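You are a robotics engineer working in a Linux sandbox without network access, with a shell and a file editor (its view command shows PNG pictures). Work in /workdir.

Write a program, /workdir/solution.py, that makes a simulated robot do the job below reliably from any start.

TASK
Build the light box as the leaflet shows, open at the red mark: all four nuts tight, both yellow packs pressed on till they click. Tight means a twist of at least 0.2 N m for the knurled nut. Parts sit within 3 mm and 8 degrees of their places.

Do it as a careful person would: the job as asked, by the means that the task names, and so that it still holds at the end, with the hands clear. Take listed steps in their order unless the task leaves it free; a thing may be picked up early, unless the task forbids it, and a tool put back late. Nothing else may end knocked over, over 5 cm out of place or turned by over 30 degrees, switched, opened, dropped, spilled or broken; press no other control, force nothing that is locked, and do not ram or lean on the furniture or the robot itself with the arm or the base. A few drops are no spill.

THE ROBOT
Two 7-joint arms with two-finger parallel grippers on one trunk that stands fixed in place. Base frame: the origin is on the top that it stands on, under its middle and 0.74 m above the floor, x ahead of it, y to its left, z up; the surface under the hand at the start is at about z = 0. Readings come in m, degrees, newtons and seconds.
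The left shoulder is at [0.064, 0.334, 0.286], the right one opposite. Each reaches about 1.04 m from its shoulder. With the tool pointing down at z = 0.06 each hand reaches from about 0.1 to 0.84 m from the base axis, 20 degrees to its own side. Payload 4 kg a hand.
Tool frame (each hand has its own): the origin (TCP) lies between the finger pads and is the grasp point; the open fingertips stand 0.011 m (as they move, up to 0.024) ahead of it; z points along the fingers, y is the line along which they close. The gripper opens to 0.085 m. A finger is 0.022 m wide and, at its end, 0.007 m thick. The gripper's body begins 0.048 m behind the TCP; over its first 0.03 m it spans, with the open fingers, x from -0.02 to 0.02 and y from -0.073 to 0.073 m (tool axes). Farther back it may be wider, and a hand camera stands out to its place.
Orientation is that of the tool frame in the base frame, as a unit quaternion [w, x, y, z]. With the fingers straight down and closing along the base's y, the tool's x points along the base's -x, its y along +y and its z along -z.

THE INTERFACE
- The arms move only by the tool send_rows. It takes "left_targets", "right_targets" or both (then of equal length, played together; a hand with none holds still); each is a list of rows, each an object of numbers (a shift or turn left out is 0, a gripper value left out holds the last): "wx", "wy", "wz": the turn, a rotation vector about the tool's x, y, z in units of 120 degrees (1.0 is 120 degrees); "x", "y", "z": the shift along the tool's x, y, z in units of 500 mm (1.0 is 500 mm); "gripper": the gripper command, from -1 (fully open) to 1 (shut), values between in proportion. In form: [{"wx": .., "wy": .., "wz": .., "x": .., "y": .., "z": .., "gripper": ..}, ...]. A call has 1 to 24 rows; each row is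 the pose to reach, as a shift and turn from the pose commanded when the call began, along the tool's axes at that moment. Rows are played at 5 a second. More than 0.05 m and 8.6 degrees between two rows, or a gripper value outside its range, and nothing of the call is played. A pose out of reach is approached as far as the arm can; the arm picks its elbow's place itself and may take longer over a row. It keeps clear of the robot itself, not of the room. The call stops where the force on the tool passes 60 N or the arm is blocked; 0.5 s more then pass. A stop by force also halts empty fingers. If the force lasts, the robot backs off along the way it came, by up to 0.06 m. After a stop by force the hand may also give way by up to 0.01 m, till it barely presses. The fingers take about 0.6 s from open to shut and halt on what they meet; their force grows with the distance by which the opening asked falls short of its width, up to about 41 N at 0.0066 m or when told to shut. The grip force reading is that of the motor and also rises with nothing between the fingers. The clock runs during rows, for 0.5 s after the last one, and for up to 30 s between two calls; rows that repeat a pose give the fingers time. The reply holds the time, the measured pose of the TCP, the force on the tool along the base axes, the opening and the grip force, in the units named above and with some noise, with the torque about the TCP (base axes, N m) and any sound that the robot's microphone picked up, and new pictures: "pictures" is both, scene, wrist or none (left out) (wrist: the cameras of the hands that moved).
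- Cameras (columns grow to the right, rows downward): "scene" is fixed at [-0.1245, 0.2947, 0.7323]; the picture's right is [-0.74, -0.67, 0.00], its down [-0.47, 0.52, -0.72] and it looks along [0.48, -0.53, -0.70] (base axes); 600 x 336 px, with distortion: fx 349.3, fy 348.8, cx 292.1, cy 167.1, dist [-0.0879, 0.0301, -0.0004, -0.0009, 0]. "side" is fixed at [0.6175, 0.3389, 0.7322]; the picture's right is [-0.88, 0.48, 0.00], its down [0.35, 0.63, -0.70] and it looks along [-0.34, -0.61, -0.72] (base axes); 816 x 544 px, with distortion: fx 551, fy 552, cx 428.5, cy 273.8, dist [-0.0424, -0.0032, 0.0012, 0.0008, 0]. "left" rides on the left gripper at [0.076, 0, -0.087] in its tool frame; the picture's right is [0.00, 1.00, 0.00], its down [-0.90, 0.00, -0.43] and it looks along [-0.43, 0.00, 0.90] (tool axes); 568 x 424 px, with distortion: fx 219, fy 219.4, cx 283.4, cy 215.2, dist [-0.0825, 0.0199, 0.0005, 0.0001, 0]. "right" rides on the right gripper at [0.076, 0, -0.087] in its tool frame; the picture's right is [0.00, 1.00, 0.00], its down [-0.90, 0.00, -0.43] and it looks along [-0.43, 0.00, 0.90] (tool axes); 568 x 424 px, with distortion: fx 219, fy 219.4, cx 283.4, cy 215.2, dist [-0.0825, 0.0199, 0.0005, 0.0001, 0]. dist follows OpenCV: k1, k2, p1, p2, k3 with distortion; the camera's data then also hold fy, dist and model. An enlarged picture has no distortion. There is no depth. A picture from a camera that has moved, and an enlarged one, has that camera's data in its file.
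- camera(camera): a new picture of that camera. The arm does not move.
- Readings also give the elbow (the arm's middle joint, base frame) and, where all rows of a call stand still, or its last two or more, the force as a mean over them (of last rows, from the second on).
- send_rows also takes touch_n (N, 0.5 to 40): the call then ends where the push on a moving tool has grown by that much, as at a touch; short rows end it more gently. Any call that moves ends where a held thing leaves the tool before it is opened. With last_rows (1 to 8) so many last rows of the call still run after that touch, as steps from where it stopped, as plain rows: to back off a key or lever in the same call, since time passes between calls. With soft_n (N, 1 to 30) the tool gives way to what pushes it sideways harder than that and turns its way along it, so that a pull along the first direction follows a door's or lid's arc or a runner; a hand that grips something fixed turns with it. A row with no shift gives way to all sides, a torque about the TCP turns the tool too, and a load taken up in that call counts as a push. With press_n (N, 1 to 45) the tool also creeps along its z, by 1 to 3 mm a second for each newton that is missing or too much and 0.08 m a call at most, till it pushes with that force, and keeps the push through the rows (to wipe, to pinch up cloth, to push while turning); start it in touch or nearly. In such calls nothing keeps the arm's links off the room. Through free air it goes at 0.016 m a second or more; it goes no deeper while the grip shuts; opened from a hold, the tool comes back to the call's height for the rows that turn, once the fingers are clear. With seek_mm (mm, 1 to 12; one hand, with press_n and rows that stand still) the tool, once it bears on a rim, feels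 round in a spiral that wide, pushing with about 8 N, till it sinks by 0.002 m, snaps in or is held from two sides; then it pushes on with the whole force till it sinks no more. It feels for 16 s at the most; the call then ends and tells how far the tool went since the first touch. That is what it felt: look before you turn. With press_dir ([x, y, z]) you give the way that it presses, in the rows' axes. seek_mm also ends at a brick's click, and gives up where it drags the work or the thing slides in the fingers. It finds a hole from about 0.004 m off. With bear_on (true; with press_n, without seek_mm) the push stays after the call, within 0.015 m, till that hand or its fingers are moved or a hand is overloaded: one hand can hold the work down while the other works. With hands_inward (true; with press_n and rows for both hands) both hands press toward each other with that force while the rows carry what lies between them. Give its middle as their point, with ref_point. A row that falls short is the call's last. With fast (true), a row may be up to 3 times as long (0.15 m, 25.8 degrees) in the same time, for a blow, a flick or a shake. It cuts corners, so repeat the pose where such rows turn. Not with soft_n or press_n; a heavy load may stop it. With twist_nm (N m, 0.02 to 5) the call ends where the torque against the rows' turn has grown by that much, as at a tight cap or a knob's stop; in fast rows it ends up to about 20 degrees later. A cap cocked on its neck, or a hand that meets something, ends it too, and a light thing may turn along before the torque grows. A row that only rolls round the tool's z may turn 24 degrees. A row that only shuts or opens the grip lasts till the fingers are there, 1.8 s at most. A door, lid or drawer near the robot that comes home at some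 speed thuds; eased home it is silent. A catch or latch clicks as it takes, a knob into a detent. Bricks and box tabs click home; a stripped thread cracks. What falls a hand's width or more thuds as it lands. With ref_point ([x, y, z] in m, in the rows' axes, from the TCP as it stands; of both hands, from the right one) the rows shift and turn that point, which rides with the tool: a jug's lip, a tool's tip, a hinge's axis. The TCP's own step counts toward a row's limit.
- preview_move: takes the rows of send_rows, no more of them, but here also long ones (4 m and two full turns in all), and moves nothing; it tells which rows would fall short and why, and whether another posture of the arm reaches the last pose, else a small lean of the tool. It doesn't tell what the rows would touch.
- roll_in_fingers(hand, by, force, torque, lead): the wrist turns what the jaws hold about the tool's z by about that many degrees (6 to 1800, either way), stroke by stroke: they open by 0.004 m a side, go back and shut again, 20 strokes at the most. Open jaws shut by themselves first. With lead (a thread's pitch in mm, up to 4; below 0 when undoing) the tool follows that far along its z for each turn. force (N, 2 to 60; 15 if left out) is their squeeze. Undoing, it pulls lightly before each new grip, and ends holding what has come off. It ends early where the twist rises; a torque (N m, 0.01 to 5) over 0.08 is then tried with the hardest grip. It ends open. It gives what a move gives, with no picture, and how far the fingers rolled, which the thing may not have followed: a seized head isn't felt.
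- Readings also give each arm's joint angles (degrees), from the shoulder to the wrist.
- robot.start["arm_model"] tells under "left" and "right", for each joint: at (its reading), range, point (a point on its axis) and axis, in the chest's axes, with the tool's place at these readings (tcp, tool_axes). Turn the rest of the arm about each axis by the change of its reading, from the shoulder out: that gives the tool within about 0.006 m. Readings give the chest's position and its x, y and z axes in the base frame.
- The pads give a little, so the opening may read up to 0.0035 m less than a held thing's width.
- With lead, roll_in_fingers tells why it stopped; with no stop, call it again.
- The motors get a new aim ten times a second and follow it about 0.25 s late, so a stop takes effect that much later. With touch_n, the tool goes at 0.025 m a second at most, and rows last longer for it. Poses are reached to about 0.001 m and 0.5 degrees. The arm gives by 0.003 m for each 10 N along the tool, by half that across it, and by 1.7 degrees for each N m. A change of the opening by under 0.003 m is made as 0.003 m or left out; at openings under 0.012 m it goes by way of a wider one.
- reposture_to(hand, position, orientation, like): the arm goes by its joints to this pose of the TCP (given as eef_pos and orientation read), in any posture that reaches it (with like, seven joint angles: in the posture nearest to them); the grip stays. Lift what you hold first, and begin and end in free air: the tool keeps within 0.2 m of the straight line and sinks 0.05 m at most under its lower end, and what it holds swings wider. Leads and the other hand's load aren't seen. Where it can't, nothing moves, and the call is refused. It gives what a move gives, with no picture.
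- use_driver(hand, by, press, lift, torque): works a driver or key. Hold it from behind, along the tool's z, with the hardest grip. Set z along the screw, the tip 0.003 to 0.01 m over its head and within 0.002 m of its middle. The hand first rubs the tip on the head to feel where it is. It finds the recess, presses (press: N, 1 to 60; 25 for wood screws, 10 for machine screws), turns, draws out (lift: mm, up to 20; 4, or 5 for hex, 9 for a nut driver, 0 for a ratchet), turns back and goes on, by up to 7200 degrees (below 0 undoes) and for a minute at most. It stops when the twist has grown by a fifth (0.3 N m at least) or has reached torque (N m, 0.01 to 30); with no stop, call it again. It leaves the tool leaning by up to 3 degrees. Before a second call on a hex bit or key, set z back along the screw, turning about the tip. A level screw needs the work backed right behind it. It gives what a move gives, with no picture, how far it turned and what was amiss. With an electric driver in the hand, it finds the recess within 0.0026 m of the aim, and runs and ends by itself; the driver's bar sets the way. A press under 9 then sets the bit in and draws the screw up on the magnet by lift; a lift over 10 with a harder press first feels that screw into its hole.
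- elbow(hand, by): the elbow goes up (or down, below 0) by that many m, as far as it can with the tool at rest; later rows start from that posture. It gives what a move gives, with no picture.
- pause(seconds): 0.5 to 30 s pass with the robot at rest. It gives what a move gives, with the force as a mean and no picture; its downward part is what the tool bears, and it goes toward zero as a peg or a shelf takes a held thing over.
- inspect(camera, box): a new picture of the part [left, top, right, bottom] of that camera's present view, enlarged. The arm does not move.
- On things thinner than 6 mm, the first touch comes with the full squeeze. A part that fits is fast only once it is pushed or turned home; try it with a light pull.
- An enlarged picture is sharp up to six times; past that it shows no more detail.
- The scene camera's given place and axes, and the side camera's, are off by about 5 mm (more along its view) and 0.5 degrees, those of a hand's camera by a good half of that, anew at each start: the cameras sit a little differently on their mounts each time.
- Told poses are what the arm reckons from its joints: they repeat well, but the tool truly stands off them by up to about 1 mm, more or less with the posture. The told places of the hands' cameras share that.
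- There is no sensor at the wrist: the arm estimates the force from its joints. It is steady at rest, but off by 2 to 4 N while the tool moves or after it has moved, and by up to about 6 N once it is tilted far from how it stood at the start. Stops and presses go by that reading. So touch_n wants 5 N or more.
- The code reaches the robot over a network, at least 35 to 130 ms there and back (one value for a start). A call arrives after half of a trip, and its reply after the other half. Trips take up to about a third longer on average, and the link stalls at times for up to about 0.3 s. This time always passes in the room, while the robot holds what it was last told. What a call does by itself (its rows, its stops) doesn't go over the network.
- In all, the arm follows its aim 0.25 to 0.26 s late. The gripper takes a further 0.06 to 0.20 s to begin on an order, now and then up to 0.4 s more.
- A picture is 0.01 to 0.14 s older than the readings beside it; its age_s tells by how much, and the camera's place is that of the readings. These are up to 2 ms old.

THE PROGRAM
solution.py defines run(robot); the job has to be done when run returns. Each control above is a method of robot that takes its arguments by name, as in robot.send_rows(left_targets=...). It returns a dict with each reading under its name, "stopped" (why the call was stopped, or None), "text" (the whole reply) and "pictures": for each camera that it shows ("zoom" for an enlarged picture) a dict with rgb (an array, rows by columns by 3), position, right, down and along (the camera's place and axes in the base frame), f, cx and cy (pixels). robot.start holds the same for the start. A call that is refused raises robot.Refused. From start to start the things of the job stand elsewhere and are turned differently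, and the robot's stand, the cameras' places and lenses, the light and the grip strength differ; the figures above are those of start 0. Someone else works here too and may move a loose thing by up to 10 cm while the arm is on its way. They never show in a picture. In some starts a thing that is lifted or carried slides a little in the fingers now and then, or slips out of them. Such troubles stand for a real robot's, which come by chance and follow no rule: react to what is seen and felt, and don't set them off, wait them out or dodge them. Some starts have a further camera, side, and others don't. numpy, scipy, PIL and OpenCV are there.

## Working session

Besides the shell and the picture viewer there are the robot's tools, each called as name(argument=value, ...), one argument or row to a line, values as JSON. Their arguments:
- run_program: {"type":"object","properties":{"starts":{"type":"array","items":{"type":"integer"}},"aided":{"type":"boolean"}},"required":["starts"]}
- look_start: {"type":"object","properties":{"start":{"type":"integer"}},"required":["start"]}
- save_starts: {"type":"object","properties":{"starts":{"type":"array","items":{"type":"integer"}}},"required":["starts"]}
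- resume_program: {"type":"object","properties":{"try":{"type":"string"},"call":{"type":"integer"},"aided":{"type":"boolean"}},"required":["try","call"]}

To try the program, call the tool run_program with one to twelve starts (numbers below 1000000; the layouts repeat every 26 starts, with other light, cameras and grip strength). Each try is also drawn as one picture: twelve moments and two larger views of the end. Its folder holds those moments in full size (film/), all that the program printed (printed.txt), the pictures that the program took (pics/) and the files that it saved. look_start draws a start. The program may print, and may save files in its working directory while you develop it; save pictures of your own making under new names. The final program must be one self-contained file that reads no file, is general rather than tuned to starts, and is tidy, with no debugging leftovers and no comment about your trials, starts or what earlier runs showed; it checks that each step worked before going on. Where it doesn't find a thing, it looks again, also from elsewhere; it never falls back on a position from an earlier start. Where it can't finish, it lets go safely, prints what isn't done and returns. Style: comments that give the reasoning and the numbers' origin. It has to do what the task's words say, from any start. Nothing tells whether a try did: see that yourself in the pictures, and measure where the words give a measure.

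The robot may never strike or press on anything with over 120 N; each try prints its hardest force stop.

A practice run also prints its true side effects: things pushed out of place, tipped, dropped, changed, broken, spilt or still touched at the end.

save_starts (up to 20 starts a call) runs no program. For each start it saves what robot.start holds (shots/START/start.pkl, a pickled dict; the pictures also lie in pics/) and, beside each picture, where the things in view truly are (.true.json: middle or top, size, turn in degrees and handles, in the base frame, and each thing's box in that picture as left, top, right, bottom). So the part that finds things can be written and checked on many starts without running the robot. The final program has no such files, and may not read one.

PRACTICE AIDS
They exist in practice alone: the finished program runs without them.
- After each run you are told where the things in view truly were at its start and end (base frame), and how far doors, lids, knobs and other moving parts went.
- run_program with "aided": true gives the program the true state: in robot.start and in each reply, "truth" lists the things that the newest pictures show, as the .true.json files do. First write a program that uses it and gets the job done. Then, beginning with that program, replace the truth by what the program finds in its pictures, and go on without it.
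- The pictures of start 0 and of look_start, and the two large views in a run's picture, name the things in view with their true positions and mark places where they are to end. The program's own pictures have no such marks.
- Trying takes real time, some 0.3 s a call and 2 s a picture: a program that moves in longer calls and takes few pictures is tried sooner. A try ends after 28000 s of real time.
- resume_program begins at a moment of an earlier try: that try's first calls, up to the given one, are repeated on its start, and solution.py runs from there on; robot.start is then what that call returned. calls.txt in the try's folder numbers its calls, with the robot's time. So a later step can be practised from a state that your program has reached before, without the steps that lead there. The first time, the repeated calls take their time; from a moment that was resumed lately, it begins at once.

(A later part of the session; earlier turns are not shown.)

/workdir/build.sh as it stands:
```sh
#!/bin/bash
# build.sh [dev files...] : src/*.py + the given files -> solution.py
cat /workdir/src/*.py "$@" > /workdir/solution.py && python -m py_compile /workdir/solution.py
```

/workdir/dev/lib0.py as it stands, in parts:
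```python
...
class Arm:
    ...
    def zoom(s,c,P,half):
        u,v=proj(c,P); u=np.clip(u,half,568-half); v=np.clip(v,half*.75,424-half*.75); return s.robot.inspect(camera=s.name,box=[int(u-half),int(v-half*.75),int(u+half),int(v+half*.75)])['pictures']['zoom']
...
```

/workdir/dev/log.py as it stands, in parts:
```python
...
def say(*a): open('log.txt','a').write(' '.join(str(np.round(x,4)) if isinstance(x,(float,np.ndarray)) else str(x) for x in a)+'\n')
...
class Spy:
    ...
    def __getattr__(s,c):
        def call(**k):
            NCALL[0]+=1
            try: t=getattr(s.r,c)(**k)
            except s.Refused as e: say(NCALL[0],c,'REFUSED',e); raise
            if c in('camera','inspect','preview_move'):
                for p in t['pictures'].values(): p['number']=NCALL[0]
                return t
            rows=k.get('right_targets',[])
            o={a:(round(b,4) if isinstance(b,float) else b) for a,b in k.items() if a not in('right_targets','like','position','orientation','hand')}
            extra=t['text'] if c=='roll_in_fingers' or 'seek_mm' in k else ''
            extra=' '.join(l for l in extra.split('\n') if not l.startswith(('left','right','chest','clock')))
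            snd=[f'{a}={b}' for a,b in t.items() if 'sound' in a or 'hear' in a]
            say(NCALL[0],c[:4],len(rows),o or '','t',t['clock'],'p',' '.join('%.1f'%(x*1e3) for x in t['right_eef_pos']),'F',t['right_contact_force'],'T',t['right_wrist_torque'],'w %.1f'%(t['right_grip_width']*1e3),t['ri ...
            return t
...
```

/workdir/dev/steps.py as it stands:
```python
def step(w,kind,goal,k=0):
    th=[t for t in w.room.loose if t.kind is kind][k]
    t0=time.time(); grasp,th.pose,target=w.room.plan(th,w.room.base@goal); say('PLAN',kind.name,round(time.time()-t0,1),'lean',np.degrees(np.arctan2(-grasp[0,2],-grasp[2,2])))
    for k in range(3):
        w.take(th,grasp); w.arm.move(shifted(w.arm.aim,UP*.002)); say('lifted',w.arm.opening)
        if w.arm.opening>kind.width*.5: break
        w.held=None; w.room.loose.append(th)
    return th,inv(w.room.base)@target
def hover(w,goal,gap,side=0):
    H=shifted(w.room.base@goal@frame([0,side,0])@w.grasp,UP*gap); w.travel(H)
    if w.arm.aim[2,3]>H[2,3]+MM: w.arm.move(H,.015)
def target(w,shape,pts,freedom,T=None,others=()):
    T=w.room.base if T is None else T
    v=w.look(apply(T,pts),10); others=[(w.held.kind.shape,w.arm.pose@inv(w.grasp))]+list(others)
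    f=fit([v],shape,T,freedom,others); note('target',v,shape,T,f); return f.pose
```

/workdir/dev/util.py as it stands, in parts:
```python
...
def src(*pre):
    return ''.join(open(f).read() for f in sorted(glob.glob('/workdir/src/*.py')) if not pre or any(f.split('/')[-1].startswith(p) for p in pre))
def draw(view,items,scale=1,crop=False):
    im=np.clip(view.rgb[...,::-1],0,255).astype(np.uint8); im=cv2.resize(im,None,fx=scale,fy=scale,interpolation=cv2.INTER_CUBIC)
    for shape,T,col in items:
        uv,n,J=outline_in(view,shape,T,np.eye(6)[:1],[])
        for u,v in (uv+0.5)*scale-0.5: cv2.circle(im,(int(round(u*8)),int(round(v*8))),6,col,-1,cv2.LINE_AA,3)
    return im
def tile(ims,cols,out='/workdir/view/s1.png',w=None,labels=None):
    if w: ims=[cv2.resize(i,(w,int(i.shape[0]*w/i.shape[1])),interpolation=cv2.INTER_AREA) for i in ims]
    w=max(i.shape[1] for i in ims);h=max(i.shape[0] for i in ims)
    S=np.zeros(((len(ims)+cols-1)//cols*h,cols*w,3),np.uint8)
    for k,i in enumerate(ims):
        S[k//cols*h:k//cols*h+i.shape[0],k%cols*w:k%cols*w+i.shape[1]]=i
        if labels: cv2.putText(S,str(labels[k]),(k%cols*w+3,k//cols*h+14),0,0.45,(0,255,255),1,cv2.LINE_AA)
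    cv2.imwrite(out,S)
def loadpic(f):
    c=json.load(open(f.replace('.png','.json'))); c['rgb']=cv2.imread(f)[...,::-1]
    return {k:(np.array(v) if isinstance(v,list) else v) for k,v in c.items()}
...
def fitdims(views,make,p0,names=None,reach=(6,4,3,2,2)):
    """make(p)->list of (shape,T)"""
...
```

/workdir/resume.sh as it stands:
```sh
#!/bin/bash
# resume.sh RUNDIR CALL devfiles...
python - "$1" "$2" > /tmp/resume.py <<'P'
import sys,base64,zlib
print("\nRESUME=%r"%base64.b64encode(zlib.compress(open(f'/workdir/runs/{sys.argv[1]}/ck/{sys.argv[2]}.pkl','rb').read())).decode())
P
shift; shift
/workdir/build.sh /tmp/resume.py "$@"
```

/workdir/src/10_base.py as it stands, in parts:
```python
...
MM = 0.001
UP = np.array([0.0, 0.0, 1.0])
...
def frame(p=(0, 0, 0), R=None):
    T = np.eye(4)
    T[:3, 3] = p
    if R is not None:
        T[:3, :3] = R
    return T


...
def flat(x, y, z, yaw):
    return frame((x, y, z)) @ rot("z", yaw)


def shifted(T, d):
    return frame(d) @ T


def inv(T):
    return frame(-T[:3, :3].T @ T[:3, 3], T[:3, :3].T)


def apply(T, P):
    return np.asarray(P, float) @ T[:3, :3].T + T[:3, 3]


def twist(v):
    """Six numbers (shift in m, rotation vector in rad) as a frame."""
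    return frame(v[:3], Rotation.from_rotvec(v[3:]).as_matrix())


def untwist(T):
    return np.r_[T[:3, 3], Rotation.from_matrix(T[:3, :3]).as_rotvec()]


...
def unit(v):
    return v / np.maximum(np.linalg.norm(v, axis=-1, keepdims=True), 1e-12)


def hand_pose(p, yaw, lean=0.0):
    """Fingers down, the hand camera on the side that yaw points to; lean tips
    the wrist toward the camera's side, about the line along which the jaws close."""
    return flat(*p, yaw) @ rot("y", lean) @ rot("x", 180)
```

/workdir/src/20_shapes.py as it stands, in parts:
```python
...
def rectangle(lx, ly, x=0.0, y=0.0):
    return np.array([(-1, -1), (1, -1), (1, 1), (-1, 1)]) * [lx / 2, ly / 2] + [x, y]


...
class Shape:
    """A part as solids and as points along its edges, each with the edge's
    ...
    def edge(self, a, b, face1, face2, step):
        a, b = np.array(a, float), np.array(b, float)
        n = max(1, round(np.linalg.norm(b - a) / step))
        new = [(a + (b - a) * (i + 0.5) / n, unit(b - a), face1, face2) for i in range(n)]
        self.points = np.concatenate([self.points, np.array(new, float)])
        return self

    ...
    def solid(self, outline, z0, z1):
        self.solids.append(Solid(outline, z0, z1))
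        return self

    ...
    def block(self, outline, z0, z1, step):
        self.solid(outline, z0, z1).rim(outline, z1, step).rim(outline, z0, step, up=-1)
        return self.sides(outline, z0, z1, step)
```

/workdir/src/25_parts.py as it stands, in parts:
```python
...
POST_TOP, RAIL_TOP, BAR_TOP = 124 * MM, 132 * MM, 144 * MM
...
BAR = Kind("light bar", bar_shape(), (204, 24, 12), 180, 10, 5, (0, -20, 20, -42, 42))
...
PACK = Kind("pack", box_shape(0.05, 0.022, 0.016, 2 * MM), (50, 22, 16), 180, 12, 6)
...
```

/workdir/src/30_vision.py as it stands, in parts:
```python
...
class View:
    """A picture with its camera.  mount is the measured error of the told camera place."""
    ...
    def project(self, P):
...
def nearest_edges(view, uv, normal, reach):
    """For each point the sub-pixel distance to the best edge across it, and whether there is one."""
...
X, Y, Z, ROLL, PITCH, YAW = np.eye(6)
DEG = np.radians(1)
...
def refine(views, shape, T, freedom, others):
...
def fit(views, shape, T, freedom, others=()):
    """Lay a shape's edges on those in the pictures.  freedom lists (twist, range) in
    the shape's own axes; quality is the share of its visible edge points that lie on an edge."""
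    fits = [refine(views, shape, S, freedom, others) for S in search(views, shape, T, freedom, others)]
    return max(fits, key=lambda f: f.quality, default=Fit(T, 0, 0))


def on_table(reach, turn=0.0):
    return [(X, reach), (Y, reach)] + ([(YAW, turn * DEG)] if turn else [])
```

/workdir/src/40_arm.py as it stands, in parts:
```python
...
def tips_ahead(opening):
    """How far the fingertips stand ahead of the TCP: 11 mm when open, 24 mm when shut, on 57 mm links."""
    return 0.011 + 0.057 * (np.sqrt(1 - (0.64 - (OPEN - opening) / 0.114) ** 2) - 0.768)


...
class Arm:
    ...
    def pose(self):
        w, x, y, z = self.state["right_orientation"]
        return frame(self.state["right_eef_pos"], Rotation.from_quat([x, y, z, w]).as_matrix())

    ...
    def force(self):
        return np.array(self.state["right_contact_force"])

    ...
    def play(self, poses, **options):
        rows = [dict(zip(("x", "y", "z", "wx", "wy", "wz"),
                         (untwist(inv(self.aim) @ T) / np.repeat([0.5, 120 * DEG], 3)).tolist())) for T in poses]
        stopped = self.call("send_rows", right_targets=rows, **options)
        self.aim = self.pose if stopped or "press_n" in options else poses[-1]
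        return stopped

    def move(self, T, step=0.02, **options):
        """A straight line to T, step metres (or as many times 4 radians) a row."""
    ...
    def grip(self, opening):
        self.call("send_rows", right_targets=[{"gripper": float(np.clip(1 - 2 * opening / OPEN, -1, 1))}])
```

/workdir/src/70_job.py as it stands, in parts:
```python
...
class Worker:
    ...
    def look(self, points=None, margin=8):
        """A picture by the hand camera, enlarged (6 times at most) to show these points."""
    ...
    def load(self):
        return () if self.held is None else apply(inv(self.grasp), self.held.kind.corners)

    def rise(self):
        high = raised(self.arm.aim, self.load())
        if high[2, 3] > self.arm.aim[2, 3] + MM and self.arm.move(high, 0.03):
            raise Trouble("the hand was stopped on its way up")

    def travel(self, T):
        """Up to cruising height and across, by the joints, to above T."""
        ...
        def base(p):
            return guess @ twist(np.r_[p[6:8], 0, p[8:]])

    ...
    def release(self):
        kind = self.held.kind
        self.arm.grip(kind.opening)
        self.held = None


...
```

```bash
cd /workdir && python - <<'E'
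exec(open('dev/util.py').read())
fs=sorted(glob.glob('runs/017_start9/pics/*zoom.png'))[1:]
tile([cv2.imread(f) for f in fs],4,w=400,labels=[f[-12:-9] for f in fs])
E
```

```text
(no output)
```

View /workdir/view/s1.png

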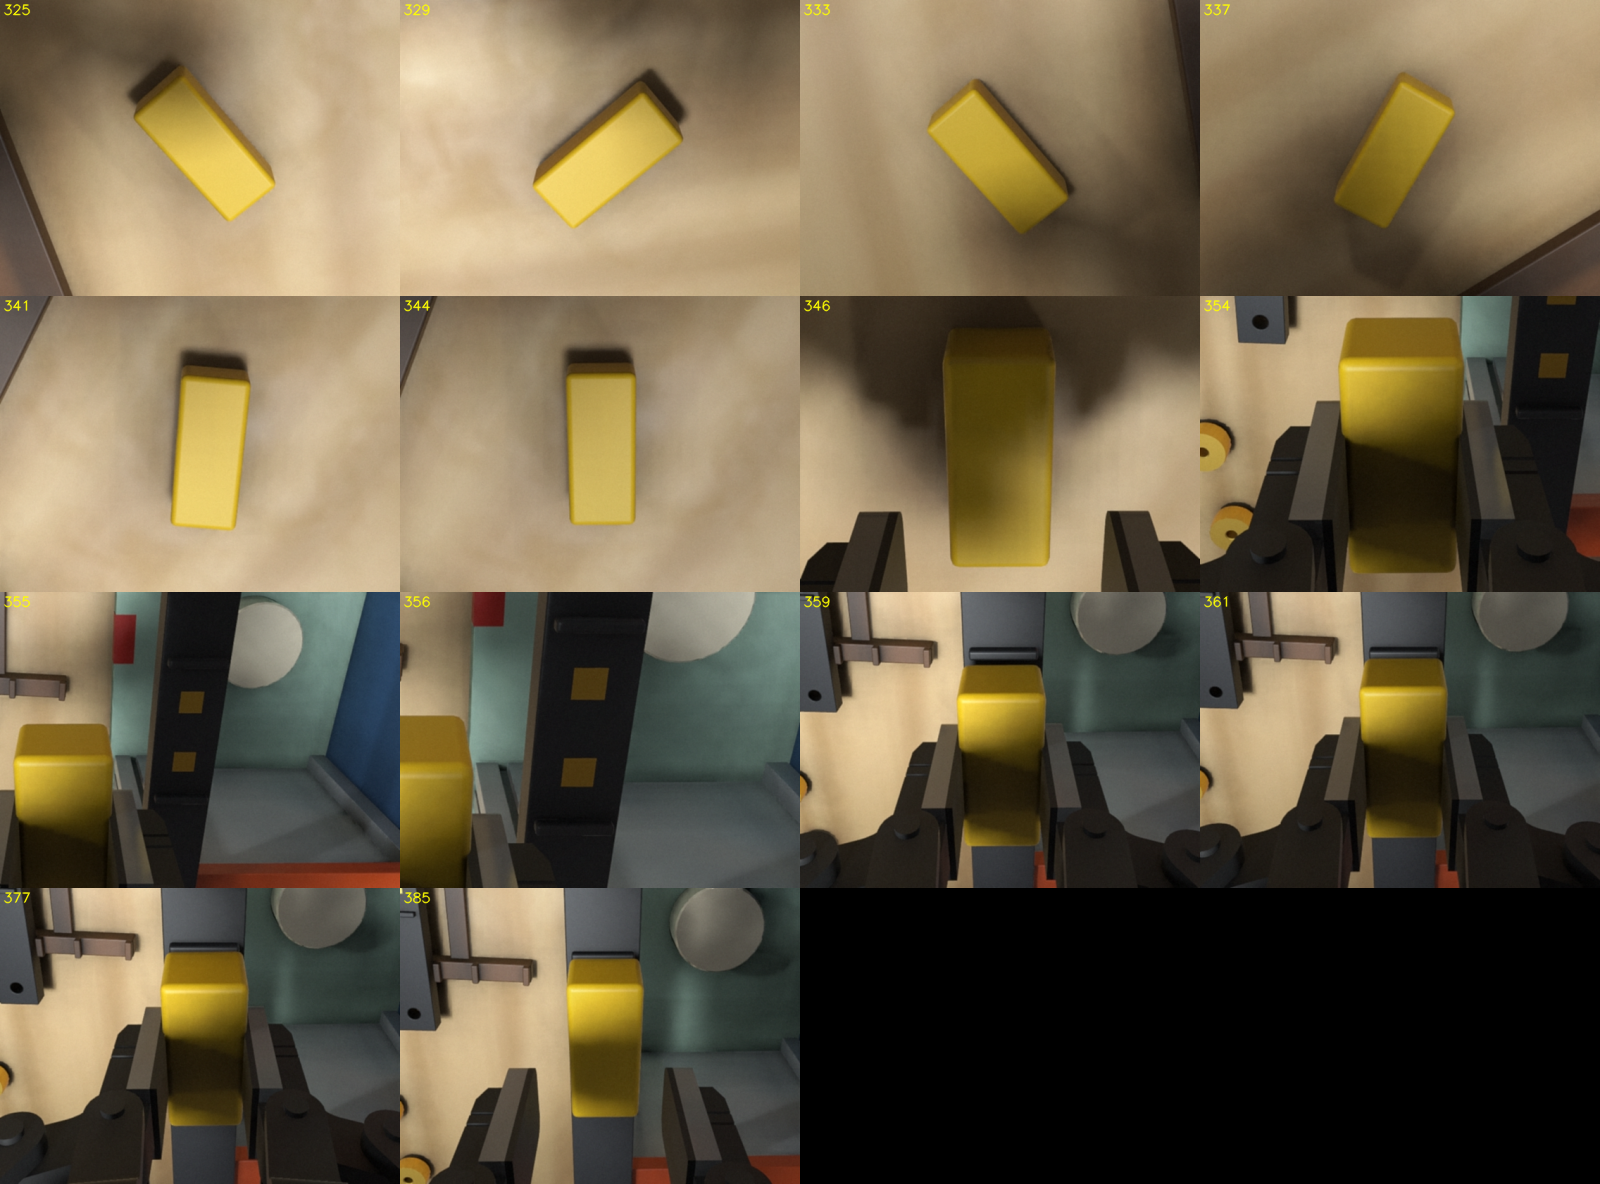

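```bash
cd /workdir && python - <<'E'
exec(open('dev/util.py').read()); exec(src('1','2','3','4'))
T0,pics=pickle.load(open('runs/017_start9/pack.pkl','rb'))
def mk(d):
    v=View.__new__(View); v.__dict__.update(d); return v
vs=[mk(p) for p in pics]
st=pickle.load(open('runs/017_start9/ck/297.pkl','rb'))
def make(p):
    sh=Shape().block(rectangle(p[0]*MM,p[1]*MM),0,p[2]*MM,2*MM)
    return [(sh,flat(.3254+p[3]*MM,-.2464+p[4]*MM,0,-54.6+p[5]))]
def make(p):
    sh=Shape().solid(rectangle(p[0]*MM,p[1]*MM),0,p[2]*MM)
    o=rectangle(p[0]*MM,p[1]*MM)
    for z,up in((p[2]*MM,1),(0,-1)):
        for a,b in zip(o,np.roll(o,-1,0)):
            side=unit(np.array([b[1]-a[1],a[0]-b[0],0]))
            for t in np.linspace(.12,.88,14):
                q=a+(b-a)*t; sh.points=np.concatenate([sh.points,[[(*q,z),unit(np.r_[b-a,0]),UP*up,side]]])
    return [(sh,flat(.3254+p[3]*MM,-.2464+p[4]*MM,0,-58+p[5]))]
for h in (14,16,18,20): p=fitdims(vs,make,[50,22,h,0,0,0],'L W H x y yaw',reach=(12,8,6,4,3,2,2))
ims=[draw(v,[(make(p)[0][0],make(p)[0][1],(255,0,255))]) for v in vs]
sh=make(p)[0][0]
bar=st['base']@flat(0,-.065,RAIL_TOP,0)
for n in (359,361,377,385):
    v=View(loadpic(f'runs/017_start9/pics/{n}_zoom.png'),st['mount'])
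    B=fit([v],BAR.shape,bar,on_table(.004,2),[(sh,bar@frame(UP*.014))])
    f=fit([v],sh,B.pose@frame(UP*.015),[(X,.003),(Y,.002),(Z,.008)])
    print(n,'bar',B.quality,untwist(inv(bar)@B.pose)[:3]*1e3,'pack',f.quality,untwist(inv(B.pose)@f.pose)[:3]*1e3)
    ims.append(draw(v,[(sh,f.pose,(255,0,255)),(BAR.shape,B.pose,(0,255,0))]))
tile(ims,4,w=480)
E
```

```text
{'L': 49.33, 'W': 21.49, 'H': 19.48, 'x': 1.26, 'y': -1.2, 'yaw': -1.6} n 333 med 0.4
{'L': 49.33, 'W': 21.49, 'H': 19.48, 'x': 1.26, 'y': -1.2, 'yaw': -1.6} n 333 med 0.4
{'L': 51.72, 'W': 21.5, 'H': 19.48, 'x': 0.65, 'y': -0.16, 'yaw': -1.58} n 273 med 0.42
{'L': 51.72, 'W': 21.5, 'H': 19.48, 'x': 0.65, 'y': -0.16, 'yaw': -1.57} n 273 med 0.43
359 bar 0.8571428571428571 [4.42 0.   0.  ] pack 0.6571428571428571 [-1.59 -0.46 15.38]
361 bar 0.8888888888888888 [4.   0.29 0.  ] pack 0.7428571428571429 [-1.62 -0.07 11.7 ]
377 bar 0.9615384615384616 [0.42 0.31 0.  ] pack 0.7142857142857143 [3.59 0.88 6.75]
385 bar 0.875 [4.42 0.2  0.  ] pack 0.6857142857142857 [-0.65  1.49  4.56]
```

View /workdir/view/s1.png

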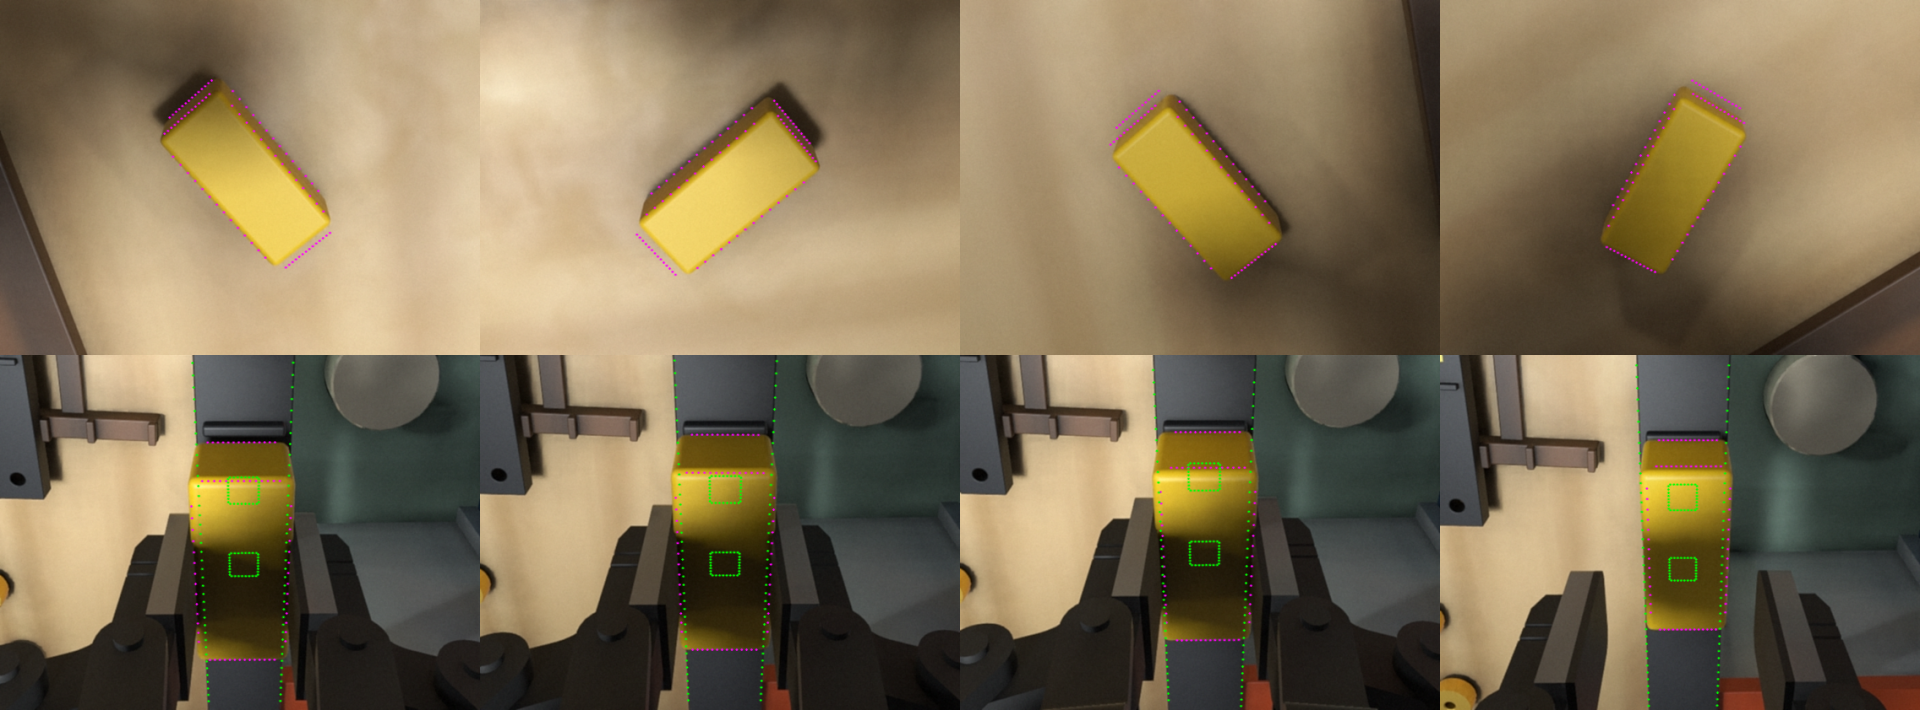

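```bash
cd /workdir && cat > /tmp/pk.py <<'E'
exec(open('dev/util.py').read()); exec(src('1','2','3','4'))
T0,pics=pickle.load(open('runs/017_start9/pack.pkl','rb'))
def mk(d):
    v=View.__new__(View); v.__dict__.update(d); return v
vs=[mk(p) for p in pics]
st=pickle.load(open('runs/017_start9/ck/297.pkl','rb'))
def make(p):
    sh=Shape().solid(rectangle(p[0]*MM,p[1]*MM),0,p[2]*MM)
    o=rectangle(p[0]*MM,p[1]*MM)
    for z,up in((p[2]*MM,1),(.0007,-1)):
        for a,b in zip(o,np.roll(o,-1,0)):
            side=unit(np.array([b[1]-a[1],a[0]-b[0],0]))
            for t in np.linspace(.12,.88,14):
                q=a+(b-a)*t; sh.points=np.concatenate([sh.points,[[(*q,z),unit(np.r_[b-a,0]),UP*up,side]]])
    return [(sh,flat(.3254+p[3]*MM,-.2464+p[4]*MM,0,-58+p[5]))]
for l in (46,47,48): p=fitdims(vs,make,[l,21.5,19.5,.6,-.2,-1.6],'L W H x y yaw',reach=(8,6,4,3,2,2))
ims=[draw(v,[(make(p)[0][0],make(p)[0][1],(255,0,255))]) for v in vs]
sh=make(p)[0][0]
bar=st['base']@flat(0,-.065,RAIL_TOP,0)
B=bar@twist(np.r_[-.85e-3,-.27e-3,0,0,0,-.63*DEG])
for n in (359,361,377,385):
    v=View(loadpic(f'runs/017_start9/pics/{n}_zoom.png'),st['mount'])
    f=fit([v],sh,B@frame(UP*.015),[(X,.003),(Y,.002),(Z,.008)])
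    f=refine([v],sh,f.pose,[(X,.003),(Y,.002),(Z,.008),(PITCH,3*DEG),(YAW,DEG)],())
    print(n,'pack',f.quality,untwist(inv(B)@f.pose)*[1e3,1e3,1e3,57,57,57],v.told[2,3])
    ims.append(draw(v,[(sh,f.pose,(255,0,255)),(BAR.shape,B,(0,255,0))]))
tile(ims,4,w=480)
E
python /tmp/pk.py
```

```text
{'L': 45.92, 'W': 21.49, 'H': 19.43, 'x': 0.35, 'y': 0.3, 'yaw': -1.61} n 288 med 0.24
{'L': 47.5, 'W': 21.49, 'H': 19.41, 'x': 0.75, 'y': -0.38, 'yaw': -1.6} n 304 med 0.29
{'L': 47.51, 'W': 21.49, 'H': 19.41, 'x': 0.76, 'y': -0.39, 'yaw': -1.59} n 302 med 0.27
359 pack 0.7857142857142857 [-2.62  0.74 23.38  0.    1.01  0.2 ] 0.2643
361 pack 0.8142857142857143 [-3.06  1.25 19.67  0.    0.98  0.14] 0.2609
377 pack 0.8714285714285714 [-1.28  1.39 14.79  0.    0.47  0.65] 0.2593
385 pack 0.9857142857142858 [-2.22  1.38 15.99  0.    1.99  0.08] 0.292
```

View /workdir/view/s1.png

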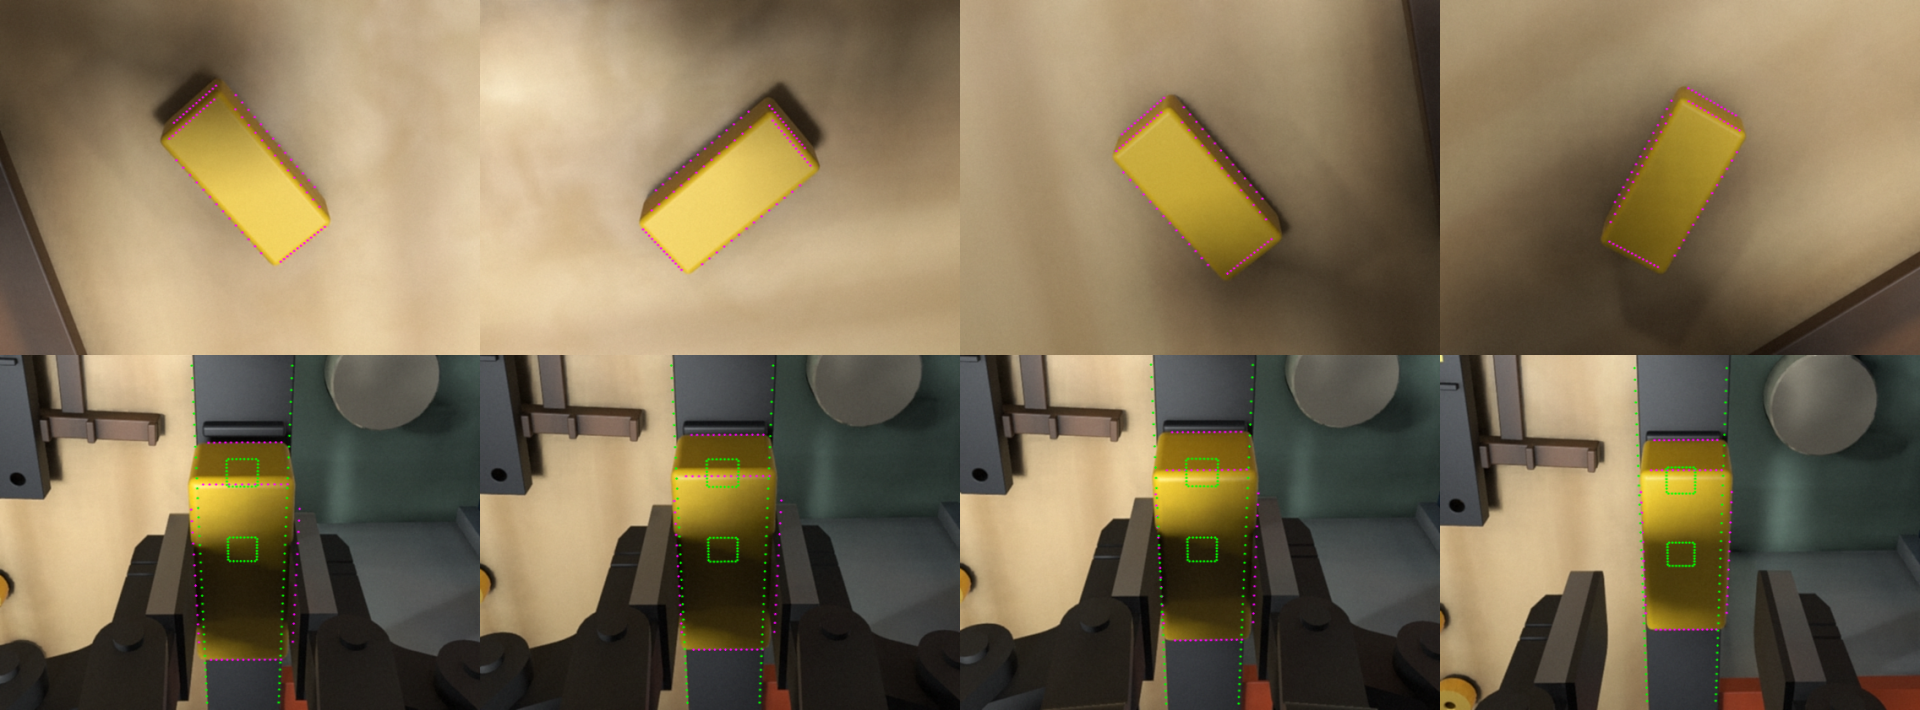

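```bash
cd /workdir && cat > /tmp/pk.py <<'E'
exec(open('dev/util.py').read()); exec(src('1','2','3','4'))
T0,pics=pickle.load(open('runs/017_start9/pack.pkl','rb'))
def mk(d):
    v=View.__new__(View); v.__dict__.update(d); return v
vs=[mk(p) for p in pics]
st=pickle.load(open('runs/017_start9/ck/297.pkl','rb'))
def soft_box(length,width,height,r,n=12):
    shape=Shape().solid(rectangle(length-r,width-r),r/2,height-r/2)
    inner=rectangle(length-2*r,width-2*r)
    for a,b in zip(inner,np.roll(inner,-1,0)):
        side=unit(np.array([b[1]-a[1],a[0]-b[0],0]))
        for z,up in((height-r,UP),(r,-UP)):
            faces=[side*np.cos(t)+up*np.sin(t) for t in np.linspace(0,np.pi/2,7)]
            for f,g in zip(faces,faces[1:]):
                o=unit(f+g)*r; shape.edge(np.r_[a,z]+o,np.r_[b,z]+o,f,g,np.linalg.norm(b-a)/n)
    return shape
def fitdims(views,make,p0,names=None,reach=(6,4,3,2,2)):
    p=np.array(p0,float)
    for r in reach:
        A=[];b=[]
        items=make(p); alts=[make(p+np.eye(len(p))[k]*1e-2) for k in range(len(p))]
        for v in views:
            for i,(sh,T) in enumerate(items):
                P,al,f1,f2=np.moveaxis(sh.points,1,0); ray=unit(apply(inv(T),v.pose[:3,3])-P)
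                keep=((f1*ray).sum(1)*(f2*ray).sum(1)<0)
                uv=v.project(apply(T,P[keep])); t=unit(v.project(apply(T,P[keep]+al[keep]*1e-4))-uv); n=t[:,::-1]*[1,-1]
                J=np.stack([((v.project(apply(a[i][1],a[i][0].points[keep,0]))-uv)*n).sum(1)/1e-2 for a in alts],1)
                o,f=nearest_edges(v,uv,n,r); A.append(J[f]);b.append(o[f])
        A=np.concatenate(A);b=np.concatenate(b);m=np.zeros(len(p))
        for _ in range(5):
            w=1/(1+((b-A@m)/(0.3*r))**2)**2; m=np.linalg.solve((A.T*w)@A+np.eye(len(p))*0.05,(A.T*w)@b)
        p+=m
    print(dict(zip(names.split(),np.round(p,2).tolist())),'n',len(b),'med',round(float(np.median(np.abs(b-A@m))),2))
    return p
for r in (1,1.5,3,2):
  make=lambda p:[(soft_box(p[0]*MM,p[1]*MM,p[2]*MM,r*MM),flat(.3254+p[3]*MM,-.2464+p[4]*MM,0,-58+p[5]))]
  p=fitdims(vs,make,[49.5,22,20,.6,-.2,-1.6],'L W H x y yaw',reach=(8,6,4,3,2,2))
ims=[draw(v,[(make(p)[0][0],make(p)[0][1],(255,0,255))]) for v in vs]
sh=make(p)[0][0]
bar=st['base']@flat(0,-.065,RAIL_TOP,0)
B=bar@twist(np.r_[-.85e-3,-.27e-3,0,0,0,-.63*DEG])
for n in (359,361,377,385):
    v=View(loadpic(f'runs/017_start9/pics/{n}_zoom.png'),st['mount'])
    f=fit([v],sh,B@frame(UP*.015),[(X,.003),(Y,.002),(Z,.008)])
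    print(n,'pack',f.quality,untwist(inv(B)@f.pose)*[1e3,1e3,1e3,57,57,57],v.told[2,3])
    ims.append(draw(v,[(sh,f.pose,(255,0,255)),(BAR.shape,B,(0,255,0))]))
tile(ims,4,w=480)
E
python /tmp/pk.py
```

```text
{'L': 49.2, 'W': 21.48, 'H': 20.42, 'x': 1.19, 'y': -1.12, 'yaw': -1.5} n 191 med 0.28
{'L': 49.33, 'W': 21.57, 'H': 20.68, 'x': 1.18, 'y': -1.13, 'yaw': -1.49} n 192 med 0.26
{'L': 50.01, 'W': 21.96, 'H': 21.19, 'x': 1.25, 'y': -1.24, 'yaw': -1.5} n 192 med 0.23
{'L': 49.46, 'W': 21.69, 'H': 20.88, 'x': 1.18, 'y': -1.12, 'yaw': -1.5} n 192 med 0.24
359 pack 0.7708333333333334 [-0.19 -0.04 19.77  0.    0.    0.  ] 0.2643
361 pack 0.7916666666666666 [-0.62  0.46 16.06  0.    0.    0.  ] 0.2609
377 pack 0.875 [ 0.96  0.96 11.35  0.    0.    0.  ] 0.2593
385 pack 0.8541666666666666 [-0.48  1.13 12.37  0.    0.    0.  ] 0.292
```

View /workdir/view/s1.png

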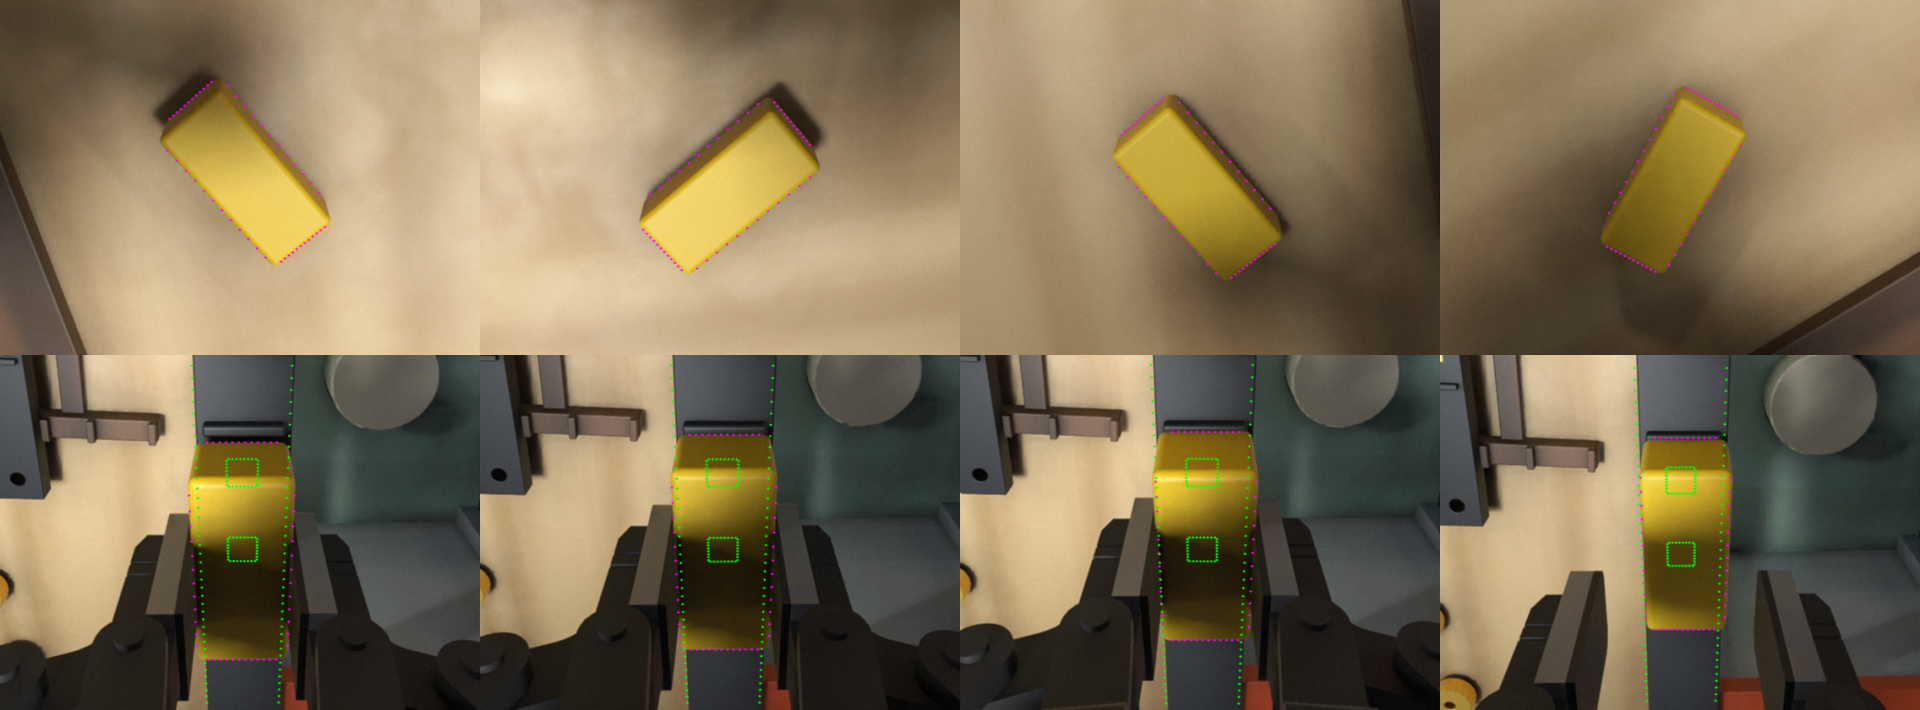

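```bash
cd /workdir && tail -14 runs/017_start9/calls.txt; cat > dev/x10.py <<'E'
def run(robot):
    w=make(Worker,robot); a=w.arm; a.aim=a.pose
    txt=lambda:[l for l in a.state['text'].split('\n') if not l.startswith(('left','right','chest','clock'))]
    for k in range(24):
        st=a.play([shifted(a.aim,-UP*.001)]); say('PRESS',k,a.pose[2,3]*1e3,a.force,txt())
        if txt(): say(list(a.state))
        if st or a.force[2]>45: break
    w.look(apply(w.room.base@flat(0,-.065,BAR_TOP,0),PACK.corners),30)
    a.aim=a.pose; a.play([a.aim])
    for k in range(4): a.play([shifted(a.aim,UP*.001)]); say('PULL',k,a.pose[2,3]*1e3,a.force,txt())
    a.aim=a.pose; a.play([a.aim]); w.release(); w.rise(); a.grip(0)
    a.move(shifted(a.aim,-UP*.05),.002,touch_n=5); say('top',a.pose[2,3]-tips_ahead(0))
    a.play([a.aim]*10,press_n=40); say('PRESSN',a.pose[2,3]-tips_ahead(0),a.force,txt())
    w.rise()
E
./resume.sh 017_start9 297 dev/log.py dev/steps.py dev/x10.py
```

```text
322 690.1 s send_rows
323 690.9 s send_rows
324 691.7 s send_rows
325 692.5 s send_rows
326 693.3 s send_rows
327 693.4 s inspect
328 694.2 s send_rows
329 695.0 s send_rows
330 695.8 s send_rows
331 696.6 s send_rows
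332 697.4 s send_rows
333 698.9 s send_rows
334 699.9 s send_rows
335 700.0 s inspect
```

resume_program(
  try="017_start9",
  call=326,
  aided=true,
)

```text
start 9: the program ran to its end; ended at 719 s after 28 calls; force stops 0; side effects: none; picture: runs/018_start9/film.png
truly, at the start (base frame, m): light box base middle [0.415, -0.042, 0.078], turned -90.0 degrees; grooved post middle [0.471, -0.183, 0.065], turned -86.0 degrees; grooved post middle [0.476, -0.253, 0.065], turned -86.0 degrees; grooved post middle [0.407, -0.188, 0.065], turned -86.0 degrees; grooved post middle [0.413, -0.258, 0.065], turned -86.0 degrees; diffuser panel middle [0.378, 0.231, 0.059], turned -100.0 degrees; diffuser panel middle [0.417, 0.224, 0.059], turned -100.0 degrees; backdrop panel middle [0.456, 0.217, 0.059], turned -100.0 degrees; sample puck middle [0.507, -0.387, 0.012], turned -165.0 degrees; top rail middle [0.19, 0.212, 0.016], turned -92.0 degrees; light bar middle [0.238, -0.005, 0.02], turned -94.0 degrees; top rail middle [0.246, 0.21, 0.016], turned -92.0 degrees; light bar middle [0.292, -0.008, 0.02], turned -94.0 degrees; knurled nut middle [0.19, -0.179, 0.008], turned -151.0 degrees; knurled nut middle [0.077, -0.117, 0.008], turned 176.0 degrees; knurled nut middle [0.271, -0.219, 0.008], turned -174.0 degrees
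truly, at the end (base frame, m): light box base middle [0.415, -0.042, 0.078], turned -90.0 degrees; grooved post middle [0.351, 0.049, 0.069], turned -90.0 degrees; grooved post middle [0.35, -0.131, 0.069], turned -90.0 degrees; grooved post middle [0.48, -0.132, 0.069], turned -90.0 degrees; grooved post middle [0.48, 0.049, 0.069], turned -90.0 degrees; diffuser panel middle [0.415, -0.132, 0.068], turned 180.0 degrees; diffuser panel middle [0.416, 0.049, 0.068], turned 180.0 degrees; backdrop panel middle [0.48, -0.041, 0.068], turned -90.0 degrees; sample puck middle [0.415, -0.042, 0.02], turned 180.0 degrees; top rail middle [0.415, -0.131, 0.128], turned -180.0 degrees; light bar middle [0.238, -0.004, 0.02], turned -93.0 degrees; top rail middle [0.416, 0.047, 0.128], turned 180.0 degrees; light bar middle [0.35, -0.042, 0.14], turned -91.0 degrees; knurled nut middle [0.19, -0.179, 0.008], turned -151.0 degrees; knurled nut middle [0.077, -0.117, 0.008], turned 176.0 degrees; knurled nut middle [0.35, 0.049, 0.152], turned -109.0 degrees
```

```bash
cd /workdir; grep -vE "^[0-9]+ send 1 " runs/018_start9/log.txt | cut -c1-300 | tail -40
```

```text
PRESS 0 173.3 [-3.2 -3.1 23.8] []
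PRESS 1 173.2 [-4.1 -3.5 25.5] []
PRESS 2 173.2 [-3.  -2.9 24.3] []
PRESS 3 173.2 [-4.1 -3.7 29.5] []
PRESS 4 173.1 [-4.7 -4.6 29.8] []
PRESS 5 173.1 [-5.  -4.7 33.7] []
PRESS 6 173.1 [-5.3 -5.1 34.3] []
PRESS 7 173.1 [-5.5 -5.2 36.6] []
PRESS 8 173.0 [-5.9 -5.7 38. ] []
PRESS 9 173.0 [-5.7 -4.3 40.6] []
PRESS 10 173.0 [-6.2 -5.  42.1] []
PRESS 11 173.0 [-6.7 -5.7 44.3] []
PRESS 12 172.9 [-7.  -6.1 46.2] []
PULL 0 172.9 [-6.5 -5.8 44.2] []
PULL 1 172.9 [-6.1 -5.2 41.8] []
PULL 2 172.9 [-5.9 -4.9 39.9] []
PULL 3 172.8 [-5.6 -4.1 38.4] []
321 send 2  t 712.3 p 349.8 -41.2 200.2 F [1.0, 0.8, -0.1] T [-0.45, 0.08, 0.01] w 33.7 0.1  
323 send 24 {'touch_n': 5} t 715.6 p 349.7 -41.4 190.8 F [0.8, 1.4, -0.6] T [-0.41, 0.09, 0.13] w 0.0 33.8 stopped in row 8 (right hand): the force on the tool changed by as much as was asked; the commanded pose now l 
top 0.1669
324 send 10 {'press_n': 40} t 718.2 p 349.8 -41.7 190.3 F [-9.0, -8.7, 39.7] T [-0.19, 0.06, 0.11] w 0.0 31.7  
PRESSN 0.1664 [-9.  -8.7 39.7] []
```

```bash
cd /workdir && python - <<'E'
s=open('dev/log.py').read()
old=s[s.index("            extra=t['text']"):s.index("            say(NCALL[0],c[:4]")]
new="""            known=('eef_pos','orientation','contact_force','wrist_torque','grip_width','grip_force','joint angles','elbow')
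            extra=' | '.join(l for l in t['text'].split('\\n') if not l.startswith(tuple(h+'_'+q for h in('left','right') for q in known)+('chest','clock','stopped')))
            snd=[]; open('texts.txt','a').write(f'== {NCALL[0]} {c}\\n'+'\\n'.join(l for l in t['text'].split('\\n') if not l.startswith(('left_e','left_o','left_j','left_g','left_c','left_w','chest')))+'\\n')
"""
open('dev/log.py','w').write(s.replace(old,new))
E
cat > dev/x11.py <<'E'
def run(robot):
    w=make(Worker,robot); a=w.arm; a.aim=a.pose; w.held=None; w.rise()
    T=w.room.base@flat(0,-.065,BAR_TOP,0)
    for yaw,lean,d in ((180,35,-.03),(180,20,-.05),(0,0,.06)):
        w.travel(hand_pose(T[:3,3]+[d,0,.05],yaw,lean)); w.look(apply(T,PACK.corners),20)
    robot.inspect(camera='scene',box=[230,130,330,186])
E
./resume.sh 017_start9 297 dev/log.py dev/steps.py dev/x11.py; tail -1 runs/018_start9/calls.txt
```

```text
354 719.0 s send_rows
```

resume_program(
  try="018_start9",
  call=354,
  aided=true,
)

```text
start 9: the program ran to its end; ended at 735 s after 10 calls; force stops 0; side effects: none; picture: runs/019_start9/film.png
truly, at the start (base frame, m): light box base middle [0.415, -0.042, 0.078], turned -90.0 degrees; grooved post middle [0.471, -0.183, 0.065], turned -86.0 degrees; grooved post middle [0.476, -0.253, 0.065], turned -86.0 degrees; grooved post middle [0.407, -0.188, 0.065], turned -86.0 degrees; grooved post middle [0.413, -0.258, 0.065], turned -86.0 degrees; diffuser panel middle [0.378, 0.231, 0.059], turned -100.0 degrees; diffuser panel middle [0.417, 0.224, 0.059], turned -100.0 degrees; backdrop panel middle [0.456, 0.217, 0.059], turned -100.0 degrees; sample puck middle [0.507, -0.387, 0.012], turned -165.0 degrees; top rail middle [0.19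, 0.212, 0.016], turned -92.0 degrees; light bar middle [0.238, -0.005, 0.02], turned -94.0 degrees; top rail middle [0.246, 0.21, 0.016], turned -92.0 degrees; light bar middle [0.292, -0.008, 0.02], turned -94.0 degrees; knurled nut middle [0.19, -0.179, 0.008], turned -151.0 degrees; knurled nut middle [0.077, -0.117, 0.008], turned 176.0 degrees; knurled nut middle [0.271, -0.219, 0.008], turned -174.0 degrees
truly, at the end (base frame, m): light box base middle [0.415, -0.042, 0.078], turned -90.0 degrees; grooved post middle [0.351, 0.049, 0.069], turned -90.0 degrees; grooved post middle [0.35, -0.131, 0.069], turned -90.0 degrees; grooved post middle [0.48, -0.132, 0.069], turned -90.0 degrees; grooved post middle [0.48, 0.049, 0.069], turned -90.0 degrees; diffuser panel middle [0.415, -0.132, 0.068], turned 180.0 degrees; diffuser panel middle [0.416, 0.049, 0.068], turned 180.0 degrees; backdrop panel middle [0.48, -0.041, 0.068], turned -90.0 degrees; sample puck middle [0.415, -0.042, 0.02], turned 180.0 degrees; top rail middle [0.415, -0.131, 0.128], turned -180.0 degrees; light bar middle [0.238, -0.004, 0.02], turned -93.0 degrees; top rail middle [0.416, 0.047, 0.128], turned 180.0 degrees; light bar middle [0.35, -0.042, 0.14], turned -91.0 degrees; knurled nut middle [0.19, -0.179, 0.008], turned -151.0 degrees; knurled nut middle [0.077, -0.117, 0.008], turned 176.0 degrees; knurled nut middle [0.35, 0.049, 0.152], turned -109.0 degrees
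```

```bash
cd /workdir; tail -5 runs/019_start9/log.txt | cut -c1-200; head -20 runs/019_start9/texts.txt; python - <<'E'
exec(open('dev/util.py').read())
fs=sorted(glob.glob('runs/019_start9/pics/*zoom.png'))[-4:]
tile([cv2.imread(f) for f in fs],2,w=700,labels=[f[-12:-9] for f in fs])
E
```

```text
300 send 1  t 721.0 p 349.9 -41.3 220.0 F [1.9, 2.0, -1.6] T [-0.31, 0.28, 0.08] w 0.0 33.7  right joints allow a turn about the tool's z of: [290.0, -200.0]
301 repo 0  t 724.2 p 319.6 -41.3 221.1 F [0.5, 0.4, -0.9] T [-0.19, -0.2, -0.24] w 0.0 33.2  
303 repo 0  t 726.5 p 300.2 -41.9 221.1 F [1.5, 0.7, -0.1] T [-0.38, 0.16, -0.1] w 0.0 34.4  
305 repo 0  t 734.4 p 409.6 -41.3 219.1 F [0.5, 1.6, -0.9] T [-0.19, 0.07, 0.12] w 0.0 34.1  
== 300 send_rows
clock: 721.0
right_eef_pos: [0.3499, -0.0413, 0.22]
right_orientation: [0.005, 0.711, 0.703, -0.001]
right_contact_force: [1.9, 2.0, -1.6]
right_wrist_torque: [-0.31, 0.28, 0.08]
right_grip_width: 0.0
right_grip_force: 33.7
right_joint angles: [42.8, 19.0, -3.2, 100.5, 1.9, 60.7, 42.7]
right_elbow: [0.164, -0.241, 0.6841]
right joints allow a turn about the tool's z of: [290.0, -200.0]
== 301 reposture_to
clock: 724.2
right_eef_pos: [0.3196, -0.0413, 0.2211]
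right_orientation: [0.299, 0.001, 0.954, -0.001]
right_contact_force: [0.5, 0.4, -0.9]
right_wrist_torque: [-0.19, -0.2, -0.24]
right_grip_width: 0.0
right_grip_force: 33.2
right_joint angles: [74.1, 10.9, 0.4, 124.3, 49.5, 46.0, 70.2]
```

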